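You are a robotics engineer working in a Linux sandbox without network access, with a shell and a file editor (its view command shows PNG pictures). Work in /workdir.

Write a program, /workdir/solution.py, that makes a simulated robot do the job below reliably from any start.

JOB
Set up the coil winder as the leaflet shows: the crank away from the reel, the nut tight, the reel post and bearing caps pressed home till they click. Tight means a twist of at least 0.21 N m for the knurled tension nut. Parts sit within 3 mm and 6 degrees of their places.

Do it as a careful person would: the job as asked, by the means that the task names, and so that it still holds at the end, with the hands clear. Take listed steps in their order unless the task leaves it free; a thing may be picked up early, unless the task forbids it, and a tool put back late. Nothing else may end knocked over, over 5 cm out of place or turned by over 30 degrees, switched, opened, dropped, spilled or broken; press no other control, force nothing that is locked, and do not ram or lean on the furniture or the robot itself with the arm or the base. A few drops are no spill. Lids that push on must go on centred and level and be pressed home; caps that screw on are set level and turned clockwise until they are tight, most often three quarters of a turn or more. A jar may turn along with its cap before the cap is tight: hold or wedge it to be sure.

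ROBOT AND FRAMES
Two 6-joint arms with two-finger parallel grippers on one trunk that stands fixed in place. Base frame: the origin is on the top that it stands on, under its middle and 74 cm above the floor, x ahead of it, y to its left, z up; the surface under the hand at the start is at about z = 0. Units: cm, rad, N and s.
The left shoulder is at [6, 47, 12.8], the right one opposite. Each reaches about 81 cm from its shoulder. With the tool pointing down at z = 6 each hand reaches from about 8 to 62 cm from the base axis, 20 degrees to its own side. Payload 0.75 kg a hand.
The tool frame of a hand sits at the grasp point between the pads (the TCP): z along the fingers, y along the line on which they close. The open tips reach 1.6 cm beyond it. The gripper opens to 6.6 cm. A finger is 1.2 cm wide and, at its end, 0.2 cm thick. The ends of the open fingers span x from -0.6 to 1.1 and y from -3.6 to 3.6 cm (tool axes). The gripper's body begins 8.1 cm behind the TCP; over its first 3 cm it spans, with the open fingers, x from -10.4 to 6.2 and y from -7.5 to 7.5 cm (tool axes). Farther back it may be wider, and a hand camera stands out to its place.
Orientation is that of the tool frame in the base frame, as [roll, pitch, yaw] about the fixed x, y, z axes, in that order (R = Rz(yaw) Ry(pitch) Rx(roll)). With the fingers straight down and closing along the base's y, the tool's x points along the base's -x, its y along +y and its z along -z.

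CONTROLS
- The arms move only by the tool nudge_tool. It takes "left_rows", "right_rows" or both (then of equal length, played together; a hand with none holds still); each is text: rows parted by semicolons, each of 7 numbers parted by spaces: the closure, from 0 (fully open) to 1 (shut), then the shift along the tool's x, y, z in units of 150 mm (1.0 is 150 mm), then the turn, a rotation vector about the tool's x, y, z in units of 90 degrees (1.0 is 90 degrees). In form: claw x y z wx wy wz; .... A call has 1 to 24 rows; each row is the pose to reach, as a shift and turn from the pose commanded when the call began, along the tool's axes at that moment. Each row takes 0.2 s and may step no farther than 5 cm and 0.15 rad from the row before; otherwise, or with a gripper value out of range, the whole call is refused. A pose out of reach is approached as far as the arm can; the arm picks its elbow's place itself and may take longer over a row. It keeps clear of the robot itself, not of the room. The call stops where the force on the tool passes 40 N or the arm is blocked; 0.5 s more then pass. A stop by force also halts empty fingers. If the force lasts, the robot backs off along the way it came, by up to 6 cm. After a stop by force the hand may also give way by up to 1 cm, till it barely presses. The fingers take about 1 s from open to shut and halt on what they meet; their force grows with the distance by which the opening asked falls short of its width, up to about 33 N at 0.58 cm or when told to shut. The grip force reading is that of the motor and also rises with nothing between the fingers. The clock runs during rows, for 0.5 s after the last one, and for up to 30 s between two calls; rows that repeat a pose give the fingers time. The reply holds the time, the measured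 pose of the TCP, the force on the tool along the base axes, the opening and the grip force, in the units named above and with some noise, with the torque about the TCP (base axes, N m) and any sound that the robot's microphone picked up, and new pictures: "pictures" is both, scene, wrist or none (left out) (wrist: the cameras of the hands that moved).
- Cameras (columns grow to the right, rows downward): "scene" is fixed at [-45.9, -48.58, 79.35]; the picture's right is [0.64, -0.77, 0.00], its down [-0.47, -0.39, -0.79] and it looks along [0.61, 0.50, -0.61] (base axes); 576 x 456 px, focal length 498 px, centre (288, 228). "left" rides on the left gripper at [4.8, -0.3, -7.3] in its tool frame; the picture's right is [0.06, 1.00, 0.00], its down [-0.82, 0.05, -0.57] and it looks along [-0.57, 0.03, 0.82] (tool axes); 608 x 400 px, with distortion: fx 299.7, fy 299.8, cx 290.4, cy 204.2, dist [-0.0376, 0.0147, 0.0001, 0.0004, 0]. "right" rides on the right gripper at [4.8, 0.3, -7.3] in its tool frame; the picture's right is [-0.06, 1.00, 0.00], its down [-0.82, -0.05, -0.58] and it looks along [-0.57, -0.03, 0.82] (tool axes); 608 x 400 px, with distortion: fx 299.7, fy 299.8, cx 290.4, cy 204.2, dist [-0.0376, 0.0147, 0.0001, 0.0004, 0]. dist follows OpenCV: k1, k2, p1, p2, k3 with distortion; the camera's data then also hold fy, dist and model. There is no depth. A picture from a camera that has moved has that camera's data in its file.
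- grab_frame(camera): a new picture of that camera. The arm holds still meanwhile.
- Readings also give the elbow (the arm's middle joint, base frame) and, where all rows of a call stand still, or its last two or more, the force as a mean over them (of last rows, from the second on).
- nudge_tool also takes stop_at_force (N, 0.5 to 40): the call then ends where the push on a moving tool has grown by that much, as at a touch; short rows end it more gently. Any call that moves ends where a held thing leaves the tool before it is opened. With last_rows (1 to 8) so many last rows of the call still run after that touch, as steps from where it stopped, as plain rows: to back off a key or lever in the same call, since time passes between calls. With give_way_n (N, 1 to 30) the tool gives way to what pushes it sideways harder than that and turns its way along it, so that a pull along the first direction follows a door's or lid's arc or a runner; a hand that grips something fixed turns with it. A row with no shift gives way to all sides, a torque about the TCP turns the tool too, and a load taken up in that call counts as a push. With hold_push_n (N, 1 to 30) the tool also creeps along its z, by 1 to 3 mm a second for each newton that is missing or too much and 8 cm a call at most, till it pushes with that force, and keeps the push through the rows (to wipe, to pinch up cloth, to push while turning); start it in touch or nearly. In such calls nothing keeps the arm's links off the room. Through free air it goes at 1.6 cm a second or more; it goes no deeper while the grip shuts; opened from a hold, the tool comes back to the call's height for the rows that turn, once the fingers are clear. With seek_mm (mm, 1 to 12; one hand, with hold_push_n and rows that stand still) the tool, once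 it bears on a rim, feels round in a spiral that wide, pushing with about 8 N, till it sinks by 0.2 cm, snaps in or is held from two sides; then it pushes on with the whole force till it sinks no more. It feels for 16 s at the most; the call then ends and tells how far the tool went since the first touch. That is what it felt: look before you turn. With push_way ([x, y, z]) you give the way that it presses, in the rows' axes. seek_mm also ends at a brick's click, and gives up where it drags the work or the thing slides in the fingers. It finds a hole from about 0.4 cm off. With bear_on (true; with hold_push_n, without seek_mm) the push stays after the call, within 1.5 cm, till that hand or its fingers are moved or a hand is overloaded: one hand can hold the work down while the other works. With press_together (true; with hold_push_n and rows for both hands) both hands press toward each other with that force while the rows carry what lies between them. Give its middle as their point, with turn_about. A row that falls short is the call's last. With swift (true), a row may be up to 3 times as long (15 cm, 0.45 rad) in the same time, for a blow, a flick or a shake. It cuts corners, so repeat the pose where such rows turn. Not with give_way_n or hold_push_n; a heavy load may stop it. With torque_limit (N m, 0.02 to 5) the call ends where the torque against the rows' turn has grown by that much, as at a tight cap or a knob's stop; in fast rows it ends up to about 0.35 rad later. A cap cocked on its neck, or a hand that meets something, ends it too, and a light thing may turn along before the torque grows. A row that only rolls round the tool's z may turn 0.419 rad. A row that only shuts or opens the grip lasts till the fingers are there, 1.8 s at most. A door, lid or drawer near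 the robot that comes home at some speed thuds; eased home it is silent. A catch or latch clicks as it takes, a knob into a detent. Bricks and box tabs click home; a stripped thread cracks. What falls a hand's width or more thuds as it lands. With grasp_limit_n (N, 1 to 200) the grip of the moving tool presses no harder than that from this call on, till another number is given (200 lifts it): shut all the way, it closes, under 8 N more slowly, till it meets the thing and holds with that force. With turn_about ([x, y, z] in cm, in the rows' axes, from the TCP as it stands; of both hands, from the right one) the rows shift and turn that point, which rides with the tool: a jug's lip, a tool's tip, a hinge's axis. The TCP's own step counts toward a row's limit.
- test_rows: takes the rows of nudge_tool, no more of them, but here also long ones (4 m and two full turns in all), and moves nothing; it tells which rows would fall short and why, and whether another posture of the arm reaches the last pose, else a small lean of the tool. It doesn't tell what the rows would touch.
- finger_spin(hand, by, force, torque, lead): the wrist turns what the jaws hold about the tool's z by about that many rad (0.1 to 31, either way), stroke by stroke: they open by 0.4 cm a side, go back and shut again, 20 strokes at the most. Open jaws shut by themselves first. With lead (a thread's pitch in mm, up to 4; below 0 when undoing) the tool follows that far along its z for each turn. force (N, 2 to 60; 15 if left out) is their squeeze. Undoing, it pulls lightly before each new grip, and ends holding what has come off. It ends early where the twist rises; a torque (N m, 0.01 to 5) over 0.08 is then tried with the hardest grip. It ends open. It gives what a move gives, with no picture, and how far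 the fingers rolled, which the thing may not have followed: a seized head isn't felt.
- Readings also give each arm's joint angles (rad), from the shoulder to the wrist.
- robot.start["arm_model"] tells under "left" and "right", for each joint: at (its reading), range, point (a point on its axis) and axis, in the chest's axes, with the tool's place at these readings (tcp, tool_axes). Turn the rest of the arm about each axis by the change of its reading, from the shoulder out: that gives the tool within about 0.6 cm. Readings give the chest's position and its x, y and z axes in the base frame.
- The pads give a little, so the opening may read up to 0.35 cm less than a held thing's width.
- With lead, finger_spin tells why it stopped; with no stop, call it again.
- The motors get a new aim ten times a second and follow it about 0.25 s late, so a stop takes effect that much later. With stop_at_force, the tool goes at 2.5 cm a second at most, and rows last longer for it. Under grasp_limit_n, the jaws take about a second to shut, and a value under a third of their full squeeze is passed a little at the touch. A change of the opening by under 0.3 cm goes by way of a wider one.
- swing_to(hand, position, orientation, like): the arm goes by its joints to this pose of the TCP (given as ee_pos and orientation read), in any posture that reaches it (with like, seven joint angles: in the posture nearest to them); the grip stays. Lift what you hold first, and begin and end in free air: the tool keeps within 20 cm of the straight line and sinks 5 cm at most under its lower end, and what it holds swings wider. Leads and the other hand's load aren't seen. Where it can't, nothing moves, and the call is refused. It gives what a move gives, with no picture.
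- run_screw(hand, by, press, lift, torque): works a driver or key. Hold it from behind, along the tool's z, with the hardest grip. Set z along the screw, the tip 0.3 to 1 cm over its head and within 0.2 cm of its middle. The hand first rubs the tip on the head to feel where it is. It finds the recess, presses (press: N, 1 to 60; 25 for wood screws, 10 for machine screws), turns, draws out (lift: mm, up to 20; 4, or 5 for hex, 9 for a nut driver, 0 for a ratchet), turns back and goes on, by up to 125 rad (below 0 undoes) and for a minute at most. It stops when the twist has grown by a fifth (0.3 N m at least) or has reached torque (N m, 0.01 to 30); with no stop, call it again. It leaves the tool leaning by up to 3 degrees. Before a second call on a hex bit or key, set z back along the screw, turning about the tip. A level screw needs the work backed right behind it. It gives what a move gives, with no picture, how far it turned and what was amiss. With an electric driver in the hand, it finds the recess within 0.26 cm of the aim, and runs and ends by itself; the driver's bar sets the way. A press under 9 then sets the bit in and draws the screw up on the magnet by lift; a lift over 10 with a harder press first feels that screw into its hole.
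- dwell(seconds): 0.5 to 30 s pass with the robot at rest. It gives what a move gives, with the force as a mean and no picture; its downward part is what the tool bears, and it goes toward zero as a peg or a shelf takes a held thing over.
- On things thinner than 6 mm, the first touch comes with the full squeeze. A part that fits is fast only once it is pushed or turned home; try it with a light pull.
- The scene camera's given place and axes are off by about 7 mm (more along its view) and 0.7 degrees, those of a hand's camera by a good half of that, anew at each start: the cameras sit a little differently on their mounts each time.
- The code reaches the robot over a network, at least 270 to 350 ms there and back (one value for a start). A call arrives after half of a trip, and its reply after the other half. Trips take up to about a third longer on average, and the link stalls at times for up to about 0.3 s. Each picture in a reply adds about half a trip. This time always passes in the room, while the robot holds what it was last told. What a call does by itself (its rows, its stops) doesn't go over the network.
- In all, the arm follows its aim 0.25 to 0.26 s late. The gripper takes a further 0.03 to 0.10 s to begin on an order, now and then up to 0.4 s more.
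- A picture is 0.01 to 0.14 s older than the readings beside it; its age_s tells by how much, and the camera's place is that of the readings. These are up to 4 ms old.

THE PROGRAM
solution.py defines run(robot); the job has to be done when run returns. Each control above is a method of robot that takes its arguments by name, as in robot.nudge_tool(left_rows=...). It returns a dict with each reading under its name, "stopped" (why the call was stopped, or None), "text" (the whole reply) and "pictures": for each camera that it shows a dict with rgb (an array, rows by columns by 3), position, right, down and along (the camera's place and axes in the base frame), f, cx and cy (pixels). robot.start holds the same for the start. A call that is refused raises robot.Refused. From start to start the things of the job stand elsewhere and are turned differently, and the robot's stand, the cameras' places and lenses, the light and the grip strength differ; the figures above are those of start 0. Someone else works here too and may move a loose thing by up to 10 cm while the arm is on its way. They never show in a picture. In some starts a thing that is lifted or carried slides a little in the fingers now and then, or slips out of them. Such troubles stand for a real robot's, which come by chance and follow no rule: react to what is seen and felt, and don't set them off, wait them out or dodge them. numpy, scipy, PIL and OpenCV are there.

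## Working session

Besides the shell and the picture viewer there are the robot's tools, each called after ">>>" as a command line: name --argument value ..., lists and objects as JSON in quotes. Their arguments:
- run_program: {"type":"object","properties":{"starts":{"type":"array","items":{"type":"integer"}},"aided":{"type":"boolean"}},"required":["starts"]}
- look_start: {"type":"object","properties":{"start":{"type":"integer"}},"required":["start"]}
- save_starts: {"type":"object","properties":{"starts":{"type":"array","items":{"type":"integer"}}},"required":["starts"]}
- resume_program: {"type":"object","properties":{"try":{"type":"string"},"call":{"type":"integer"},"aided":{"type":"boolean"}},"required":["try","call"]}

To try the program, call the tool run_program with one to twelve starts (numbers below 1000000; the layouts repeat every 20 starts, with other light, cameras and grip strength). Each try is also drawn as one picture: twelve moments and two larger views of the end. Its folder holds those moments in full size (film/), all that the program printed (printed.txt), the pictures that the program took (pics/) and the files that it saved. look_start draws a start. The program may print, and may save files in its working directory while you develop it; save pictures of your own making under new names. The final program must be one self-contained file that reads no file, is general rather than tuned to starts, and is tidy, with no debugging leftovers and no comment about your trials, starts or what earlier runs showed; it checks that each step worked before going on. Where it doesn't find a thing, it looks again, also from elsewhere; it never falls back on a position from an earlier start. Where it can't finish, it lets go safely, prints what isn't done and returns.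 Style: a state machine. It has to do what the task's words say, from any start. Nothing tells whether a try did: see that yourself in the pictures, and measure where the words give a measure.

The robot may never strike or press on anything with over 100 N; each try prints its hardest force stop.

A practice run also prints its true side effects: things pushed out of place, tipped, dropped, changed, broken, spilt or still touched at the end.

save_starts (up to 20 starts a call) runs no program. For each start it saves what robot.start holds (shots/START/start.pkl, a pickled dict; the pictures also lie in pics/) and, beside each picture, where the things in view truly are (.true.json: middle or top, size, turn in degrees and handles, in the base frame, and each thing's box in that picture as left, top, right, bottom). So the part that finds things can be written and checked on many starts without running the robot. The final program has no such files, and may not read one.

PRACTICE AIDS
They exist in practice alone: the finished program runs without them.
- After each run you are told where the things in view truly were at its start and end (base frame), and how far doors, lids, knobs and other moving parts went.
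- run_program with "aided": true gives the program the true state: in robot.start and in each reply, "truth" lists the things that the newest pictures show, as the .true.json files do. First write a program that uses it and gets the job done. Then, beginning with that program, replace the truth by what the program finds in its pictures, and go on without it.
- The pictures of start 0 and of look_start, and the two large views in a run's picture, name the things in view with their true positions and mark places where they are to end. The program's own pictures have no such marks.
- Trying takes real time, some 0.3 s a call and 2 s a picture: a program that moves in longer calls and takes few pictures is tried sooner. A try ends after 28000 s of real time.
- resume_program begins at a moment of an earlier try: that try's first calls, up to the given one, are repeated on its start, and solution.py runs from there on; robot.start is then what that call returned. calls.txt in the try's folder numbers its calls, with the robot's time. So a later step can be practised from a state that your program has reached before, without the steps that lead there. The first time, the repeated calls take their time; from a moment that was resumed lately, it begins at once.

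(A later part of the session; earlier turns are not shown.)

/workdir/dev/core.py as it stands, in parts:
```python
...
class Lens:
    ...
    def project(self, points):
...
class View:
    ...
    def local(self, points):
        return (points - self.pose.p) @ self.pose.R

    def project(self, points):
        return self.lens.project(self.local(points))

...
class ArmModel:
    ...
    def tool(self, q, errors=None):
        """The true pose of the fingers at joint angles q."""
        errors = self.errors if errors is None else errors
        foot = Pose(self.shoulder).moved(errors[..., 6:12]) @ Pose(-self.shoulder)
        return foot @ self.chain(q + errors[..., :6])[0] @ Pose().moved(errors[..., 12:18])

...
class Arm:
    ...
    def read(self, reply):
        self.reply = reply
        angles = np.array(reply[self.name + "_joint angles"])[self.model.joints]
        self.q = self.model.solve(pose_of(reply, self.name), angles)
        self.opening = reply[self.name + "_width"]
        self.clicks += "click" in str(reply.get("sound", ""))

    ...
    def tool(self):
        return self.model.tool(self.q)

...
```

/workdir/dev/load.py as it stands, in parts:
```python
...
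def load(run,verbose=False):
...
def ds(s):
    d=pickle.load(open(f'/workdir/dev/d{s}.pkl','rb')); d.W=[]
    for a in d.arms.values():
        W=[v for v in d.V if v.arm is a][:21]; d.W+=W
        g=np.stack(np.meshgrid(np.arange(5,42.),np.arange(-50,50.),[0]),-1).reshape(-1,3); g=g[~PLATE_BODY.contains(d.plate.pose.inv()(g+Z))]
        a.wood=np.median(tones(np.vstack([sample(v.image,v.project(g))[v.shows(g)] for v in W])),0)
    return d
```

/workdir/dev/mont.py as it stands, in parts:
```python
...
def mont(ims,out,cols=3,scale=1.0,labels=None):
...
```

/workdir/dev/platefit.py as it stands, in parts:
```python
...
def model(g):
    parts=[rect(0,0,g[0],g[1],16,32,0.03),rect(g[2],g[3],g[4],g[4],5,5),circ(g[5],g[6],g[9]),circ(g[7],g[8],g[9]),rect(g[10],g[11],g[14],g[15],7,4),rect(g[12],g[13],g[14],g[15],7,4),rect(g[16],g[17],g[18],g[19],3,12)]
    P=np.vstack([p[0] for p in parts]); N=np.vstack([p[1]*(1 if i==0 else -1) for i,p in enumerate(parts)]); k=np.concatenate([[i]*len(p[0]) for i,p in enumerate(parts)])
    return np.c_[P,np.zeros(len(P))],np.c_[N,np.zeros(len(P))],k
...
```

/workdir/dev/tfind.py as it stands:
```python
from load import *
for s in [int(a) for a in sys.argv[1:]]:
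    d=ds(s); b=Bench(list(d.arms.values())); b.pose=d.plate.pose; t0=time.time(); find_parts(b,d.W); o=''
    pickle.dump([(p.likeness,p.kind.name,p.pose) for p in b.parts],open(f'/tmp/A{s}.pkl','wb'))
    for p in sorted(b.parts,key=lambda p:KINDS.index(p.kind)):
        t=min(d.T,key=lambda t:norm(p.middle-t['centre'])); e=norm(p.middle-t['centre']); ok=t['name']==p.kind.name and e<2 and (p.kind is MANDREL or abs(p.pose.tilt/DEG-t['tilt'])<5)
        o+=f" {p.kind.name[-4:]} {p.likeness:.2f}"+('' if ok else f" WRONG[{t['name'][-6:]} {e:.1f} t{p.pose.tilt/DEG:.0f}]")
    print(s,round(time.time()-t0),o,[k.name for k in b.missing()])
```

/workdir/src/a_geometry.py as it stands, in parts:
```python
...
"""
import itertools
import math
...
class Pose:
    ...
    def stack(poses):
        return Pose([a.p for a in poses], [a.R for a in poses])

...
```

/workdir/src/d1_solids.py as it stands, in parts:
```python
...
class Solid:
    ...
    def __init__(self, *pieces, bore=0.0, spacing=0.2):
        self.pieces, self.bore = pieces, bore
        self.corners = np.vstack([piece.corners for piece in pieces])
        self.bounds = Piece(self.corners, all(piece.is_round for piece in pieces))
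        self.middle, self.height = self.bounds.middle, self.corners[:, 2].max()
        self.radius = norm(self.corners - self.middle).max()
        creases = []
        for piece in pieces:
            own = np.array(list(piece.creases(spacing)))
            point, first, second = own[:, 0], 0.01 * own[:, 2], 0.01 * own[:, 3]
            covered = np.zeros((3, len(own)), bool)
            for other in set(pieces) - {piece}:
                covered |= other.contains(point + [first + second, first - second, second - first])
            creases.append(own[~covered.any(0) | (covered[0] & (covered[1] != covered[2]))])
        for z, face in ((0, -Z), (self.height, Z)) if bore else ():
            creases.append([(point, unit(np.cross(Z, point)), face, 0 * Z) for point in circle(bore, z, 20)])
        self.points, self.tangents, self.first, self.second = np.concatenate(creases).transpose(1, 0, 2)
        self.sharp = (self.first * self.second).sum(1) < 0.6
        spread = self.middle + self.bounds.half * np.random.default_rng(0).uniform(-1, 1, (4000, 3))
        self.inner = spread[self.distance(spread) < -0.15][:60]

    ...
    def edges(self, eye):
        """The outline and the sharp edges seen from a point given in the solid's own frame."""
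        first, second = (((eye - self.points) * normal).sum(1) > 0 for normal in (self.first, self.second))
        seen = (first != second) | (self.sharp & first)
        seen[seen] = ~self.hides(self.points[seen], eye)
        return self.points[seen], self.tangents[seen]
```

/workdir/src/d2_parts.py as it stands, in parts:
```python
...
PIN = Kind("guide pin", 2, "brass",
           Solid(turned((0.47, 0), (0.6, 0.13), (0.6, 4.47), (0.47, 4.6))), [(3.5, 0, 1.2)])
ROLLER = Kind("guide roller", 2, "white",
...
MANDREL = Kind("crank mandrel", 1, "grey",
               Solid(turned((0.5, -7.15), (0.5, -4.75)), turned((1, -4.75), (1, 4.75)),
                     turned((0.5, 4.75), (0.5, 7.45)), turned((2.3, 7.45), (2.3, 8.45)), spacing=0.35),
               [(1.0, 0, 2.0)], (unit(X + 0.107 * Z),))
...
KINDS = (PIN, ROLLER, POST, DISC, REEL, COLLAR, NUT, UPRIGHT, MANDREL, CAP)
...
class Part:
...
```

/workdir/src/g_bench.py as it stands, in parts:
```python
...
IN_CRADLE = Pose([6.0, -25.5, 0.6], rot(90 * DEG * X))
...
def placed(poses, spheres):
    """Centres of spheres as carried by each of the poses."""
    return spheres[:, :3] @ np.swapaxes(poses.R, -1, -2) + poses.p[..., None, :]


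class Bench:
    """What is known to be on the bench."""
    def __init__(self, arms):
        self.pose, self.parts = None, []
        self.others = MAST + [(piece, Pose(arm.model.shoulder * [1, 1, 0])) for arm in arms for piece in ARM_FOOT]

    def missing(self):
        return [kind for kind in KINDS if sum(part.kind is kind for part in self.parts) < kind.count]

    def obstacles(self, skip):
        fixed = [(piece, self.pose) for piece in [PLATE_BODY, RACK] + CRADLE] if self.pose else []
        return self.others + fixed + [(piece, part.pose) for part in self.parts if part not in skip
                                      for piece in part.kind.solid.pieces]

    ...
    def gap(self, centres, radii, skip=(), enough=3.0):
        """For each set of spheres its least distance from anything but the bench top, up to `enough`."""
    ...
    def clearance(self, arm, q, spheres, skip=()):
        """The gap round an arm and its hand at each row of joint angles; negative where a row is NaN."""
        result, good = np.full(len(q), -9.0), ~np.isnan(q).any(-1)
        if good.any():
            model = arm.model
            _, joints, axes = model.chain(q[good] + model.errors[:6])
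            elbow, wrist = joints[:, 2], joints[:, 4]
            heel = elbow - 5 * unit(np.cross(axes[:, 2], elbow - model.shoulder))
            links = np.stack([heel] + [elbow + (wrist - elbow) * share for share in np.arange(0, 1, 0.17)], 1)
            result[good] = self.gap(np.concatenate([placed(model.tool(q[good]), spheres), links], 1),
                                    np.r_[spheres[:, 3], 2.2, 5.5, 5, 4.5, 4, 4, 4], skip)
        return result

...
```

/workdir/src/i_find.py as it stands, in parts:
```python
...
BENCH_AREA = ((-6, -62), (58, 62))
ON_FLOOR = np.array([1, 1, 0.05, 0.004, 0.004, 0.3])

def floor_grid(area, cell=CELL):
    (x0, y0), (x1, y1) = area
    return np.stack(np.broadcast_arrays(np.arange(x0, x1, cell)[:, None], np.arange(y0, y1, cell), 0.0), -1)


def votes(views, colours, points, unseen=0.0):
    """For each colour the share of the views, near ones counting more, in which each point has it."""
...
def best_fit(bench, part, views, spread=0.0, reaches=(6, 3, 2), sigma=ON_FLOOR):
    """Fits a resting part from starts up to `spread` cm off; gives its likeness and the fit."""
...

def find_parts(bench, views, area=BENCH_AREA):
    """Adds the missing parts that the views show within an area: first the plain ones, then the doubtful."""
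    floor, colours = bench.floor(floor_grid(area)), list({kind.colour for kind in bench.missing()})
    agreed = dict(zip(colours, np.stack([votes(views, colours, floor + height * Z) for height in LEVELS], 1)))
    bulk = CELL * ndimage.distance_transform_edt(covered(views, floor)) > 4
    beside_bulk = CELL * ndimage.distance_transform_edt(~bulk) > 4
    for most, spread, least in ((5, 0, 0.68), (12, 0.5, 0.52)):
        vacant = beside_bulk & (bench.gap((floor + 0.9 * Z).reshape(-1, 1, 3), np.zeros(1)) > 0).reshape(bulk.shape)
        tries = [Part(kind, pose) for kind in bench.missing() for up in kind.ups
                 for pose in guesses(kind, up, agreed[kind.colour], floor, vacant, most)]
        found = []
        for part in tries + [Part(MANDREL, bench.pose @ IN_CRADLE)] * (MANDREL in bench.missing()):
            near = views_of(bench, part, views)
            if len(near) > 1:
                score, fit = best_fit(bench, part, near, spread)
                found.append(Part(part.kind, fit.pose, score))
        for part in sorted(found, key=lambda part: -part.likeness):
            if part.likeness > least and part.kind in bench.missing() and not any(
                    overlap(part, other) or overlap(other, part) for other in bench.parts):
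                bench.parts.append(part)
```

View /workdir/v/a.jpg

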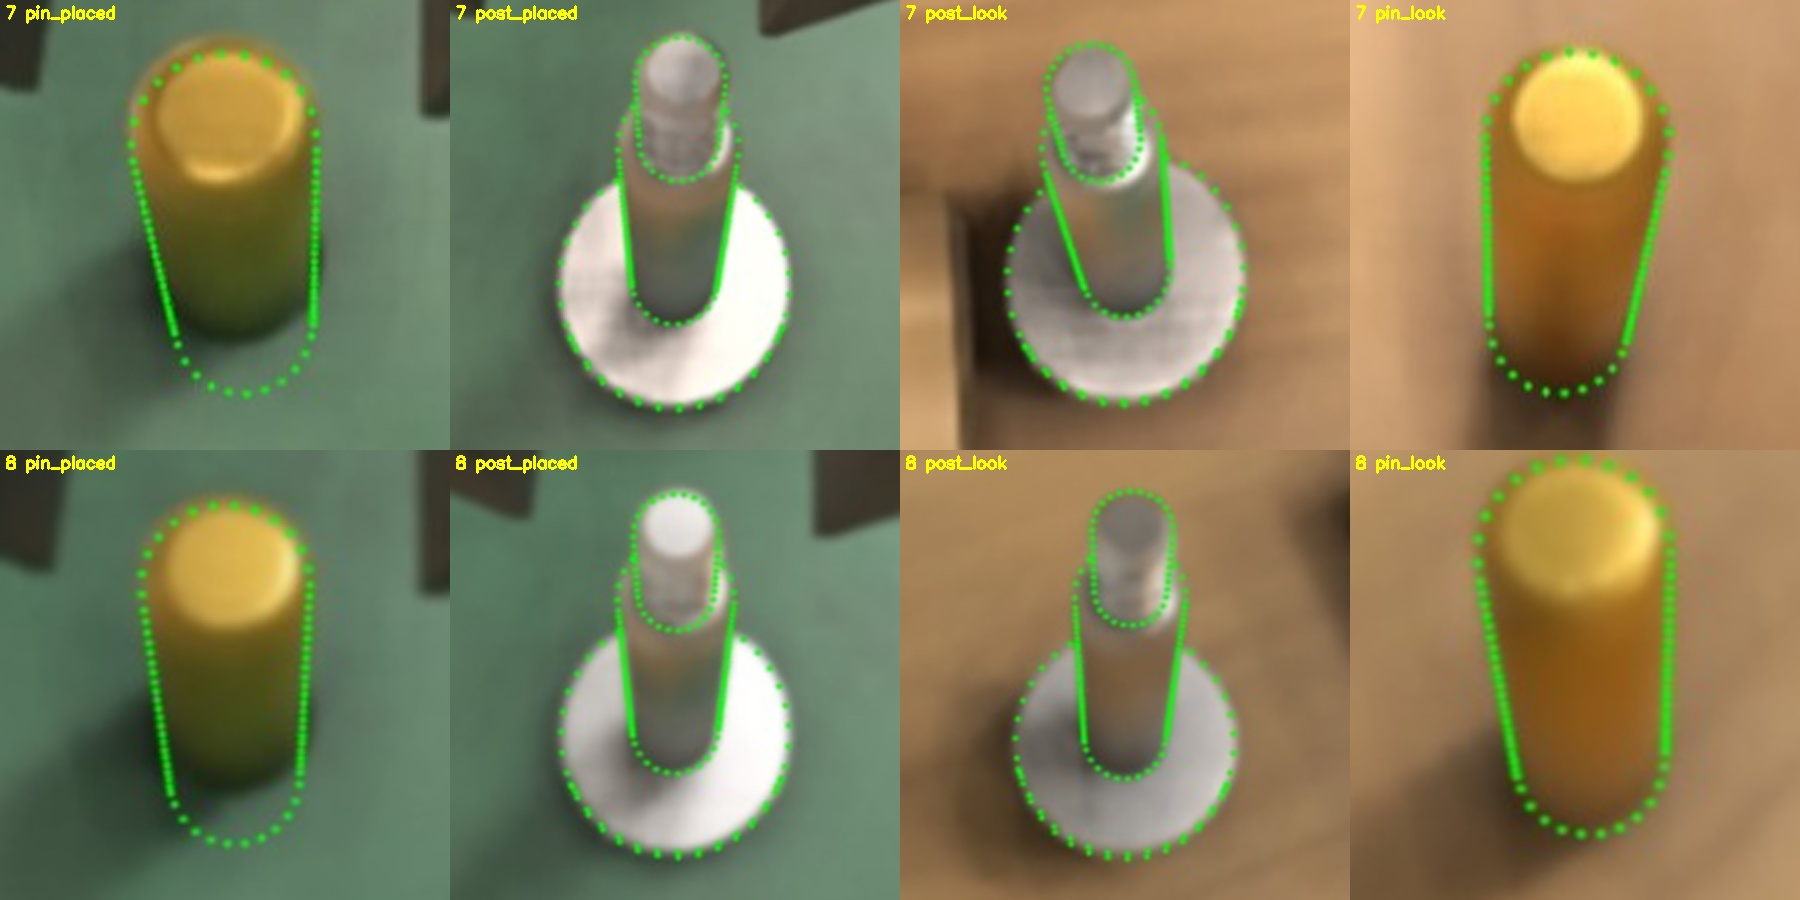

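```bash
cd /workdir; python3 - <<'E'
def sub(p,*pairs):
    s=open(p).read()
    for a,b in pairs:
        assert a in s,(p,a); s=s.replace(a,b)
    open(p,'w').write(s)
sub('src/d1_solids.py',("        self.sharp = (self.first * self.second).sum(1) < 0.6\n",
"        on_end = np.maximum(abs(self.first[:, 2]), abs(self.second[:, 2])) > 0.99\n        self.sharp = on_end | ((self.first * self.second).sum(1) < 0.6)\n"),
("(self.sharp & first)","(self.sharp & first)"))
sub('src/d2_parts.py',("(0.47, 0), (0.6, 0.13), (0.6, 4.47), (0.47, 4.6)","(0.43, 0), (0.6, 0.17), (0.6, 4.43), (0.43, 4.6)"))
sub('src/a_geometry.py',("import itertools","import copy\nimport itertools"))
sub('src/g_bench.py',("self.pose, self.parts = None, []","self.pose, self.clutter, self.parts = None, None, []"),
('''            result[good] = self.gap(np.concatenate([placed(model.tool(q[good]), spheres), links], 1),
                                    np.r_[spheres[:, 3], 2.2, 5.5, 5, 4.5, 4, 4, 4], skip)
''','''            centres = np.concatenate([placed(model.tool(q[good]), spheres), links], 1)
            radii = np.r_[spheres[:, 3], 2.2, 5.5, 5, 4.5, 4, 4, 4]
            result[good] = self.gap(centres, radii, skip)
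            if self.clutter:
                result[good] = np.minimum(result[good], (self.clutter.distance(centres) - radii).min(-1))
'''))
sub('src/i_find.py',("ON_FLOOR = np.array([1, 1, 0.05, 0.004, 0.004, 0.3])","ON_FLOOR = np.array([1, 1, 0.004, 0.0005, 0.0005, 0.3])"),
('''                score, fit = best_fit(bench, part, near, spread)
                found.append(Part(part.kind, fit.pose, score))
''','''                score, fit = best_fit(bench, part, near)
                if spread and score > 0.22:
                    score, fit = best_fit(bench, part, near, spread)
                found.append(Part(part.kind, fit.pose, score + part.likeness))
'''),
("        for part in tries + [Part(MANDREL, bench.pose @ IN_CRADLE)] * (MANDREL in bench.missing()):","        for part in tries + [Part(kind, pose, 0.15) for kind, pose in likely if kind in bench.missing()]:"),
("def find_parts(bench, views, area=BENCH_AREA):","def find_parts(bench, views, area, likely):"),
('''first the plain ones, then the doubtful."""''','''first the plain ones, then the doubtful.

    `likely` lists kinds with poses off the floor that are tried as well.
    """'''))
open('src/i_find.py','a').write('''

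def without_known(bench, view):
    """A copy of a view with the things that are known already blanked out."""
    view = copy.copy(view)
    view.free = view.free.copy()
    for piece, pose in bench.obstacles(()):
        corners = view.local(pose(piece.corners))
        if corners[:, 2].min() > 1:
            outline = cv2.convexHull(view.lens.project(corners).round().astype(np.int32))
            cv2.fillPoly(view.free, [outline], 0)
            cv2.polylines(view.free, [outline], True, 0, 9)
    return view


class Clutter:
    """The room that the leaflet, the wall and other things may fill, carved out of the survey's views."""
    STEP, AREA = 0.5, ((19, -74), (66, 74))

    def __init__(self, bench, views):
        views = [without_known(bench, view) for view in views]
        floor, heights = floor_grid(self.AREA, self.STEP), np.arange(0, 32, self.STEP)
        filled = votes(views, ["wood"], floor, unseen=1)[0] < 0.25
        labels = ndimage.label(filled)[0]
        filled &= np.bincount(labels.ravel())[labels] > 30
        ceiling, levels = self.under_leaflet(filled, floor, bench.pose.p[1]), []
        for height in heights:
            filled = filled & (height < ceiling)
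            filled[filled] = votes(views, ["wood"], floor[filled] + height * Z)[0] < 0.25
            levels.append(filled)
        self.field = (self.STEP * (ndimage.distance_transform_edt(~np.stack(levels, -1)) - 0.5)).astype(np.float32)

    @staticmethod
    def under_leaflet(filled, floor, middle):
        """A limit on the height behind the straight foot of the leaflet, which leans back."""
        xs, ys = floor[:, 0, 0], floor[0, :, 1]
        front, inner = xs[filled.argmax(0)], abs(ys - middle) < 16
        dx, dy, x, y = cv2.fitLine(np.c_[front, ys][inner].astype(np.float32), cv2.DIST_L1, 0, 0.01, 0.01).ravel()
        edge = x + (ys - y) * dx / dy
        return np.where((abs(front - edge) < 0.8) & ~filled[0], 2 + 2 * (xs[:, None] - edge), np.inf)

    def distance(self, points):
        cells = (points - np.r_[self.AREA[0], 0]) / self.STEP
        return ndimage.map_coordinates(self.field, np.moveaxis(cells, -1, 0), order=1, mode="nearest")
''')
sub('dev/tfind.py',("find_parts(b,d.W)","find_parts(b,d.W,BENCH_AREA,[(MANDREL,b.pose@IN_CRADLE)])"))
open('dev/sub.py','w').write('''def sub(p,*pairs):
    s=open(p).read()
    for a,b in pairs:
        assert a in s,(p,a); s=s.replace(a,b)
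    open(p,'w').write(s)
def cut(p,a,b,new):
    s=open(p).read(); i=s.index(a); j=s.index(b,i+1) if b else len(s); open(p,'w').write(s[:i]+new+s[j:])
''')
E
python3 dev/build.py; (./py dev/tfind.py 20 22 25 8 > /tmp/o1 &  ./py dev/tfind.py 30 33 37 39; wait; cat /tmp/o1)
cat >> dev/load.py <<'E'
def bench_of(s):
    d=ds(s); K={k.name:k for k in KINDS}; arms=list(d.arms.values())
    for a in arms: a.side=1 if a.name=='left' else -1
    b=Bench(arms); b.pose=d.plate.pose; b.parts=[Part(K[n],p,sc) for sc,n,p in pickle.load(open(f'/tmp/A{s}.pkl','rb'))]; b.clutter=Clutter(b,d.W); return d,arms,b
def clutter_pic(b):
    h=(b.clutter.field<0).sum(-1)*.5; im=cv2.applyColorMap((h*8).clip(0,255).astype(np.uint8),cv2.COLORMAP_JET); im[h==0]=255; im=cv2.resize(im,None,fx=3,fy=3,interpolation=cv2.INTER_NEAREST)
    for pc,P in b.obstacles(()): cv2.polylines(im,[cv2.convexHull((((P(pc.corners)[:,:2]-Clutter.AREA[0])*6+1)[:,::-1]).astype(np.int32))],True,(0,0,0))
    return im[::-1,::-1]
E
./py - <<'E'
from load import *
T=[]
for s in(20,22,25,8,30,33,37,39): t=time.time(); T.append(clutter_pic(bench_of(s)[2]))
print(time.time()-t); mont(T,'v/a.jpg',2)
E
```

```text
30 42   pin 0.82  pin 0.78 ller 0.79 ller 0.68 post 0.62 disc 0.80 reel 0.76 llar 0.81  nut 0.72 ight 0.74 ight 0.60 drel 0.74  cap 0.81  cap 0.80 []
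33 29   pin 0.72  pin 0.64 WRONG[d pack 4.7 t90] ller 0.81 ller 0.73 post 0.75 disc 0.92 reel 0.82 llar 0.91  nut 0.80 ight 0.73 ight 0.66 drel 0.77  cap 0.86  cap 0.85 []
37 18   pin 0.89  pin 0.86 ller 0.87 ller 0.73 post 0.70 disc 0.85 reel 0.82 llar 0.89  nut 0.77 ight 0.86 ight 0.82 drel 0.85  cap 0.89  cap 0.88 []
39 33   pin 0.87  pin 0.84 ller 0.82 ller 0.76 post 0.78 disc 0.84 reel 0.79 llar 0.89  nut 0.79 ight 0.86 ight 0.77 drel 0.72  cap 0.76  cap 0.75 []
20 42   pin 0.86  pin 0.85 ller 0.79 ller 0.67 post 0.73 disc 0.90 reel 0.72 llar 0.88  nut 0.87 ight 0.77 ight 0.81 drel 0.69  cap 0.80  cap 0.79 []
22 11   pin 0.89  pin 0.62 ller 0.74 ller 0.71 post 0.71 disc 0.75 reel 0.73 llar 0.79  nut 0.81 ight 0.88 ight 0.81 drel 0.69  cap 0.78  cap 0.75 []
25 30   pin 0.86  pin 0.75 ller 0.84 ller 0.81 post 0.70 disc 0.90 reel 0.80 llar 0.89  nut 0.77 ight 0.88 ight 0.82 drel 0.83  cap 0.85  cap 0.77 []
8 22   pin 0.90  pin 0.82 ller 0.80 ller 0.73 post 0.66 disc 0.84 reel 0.69 llar 0.84  nut 0.73 ight 0.77 ight 0.76 drel 0.82  cap 0.88  cap 0.74 []
1.4186406135559082
```

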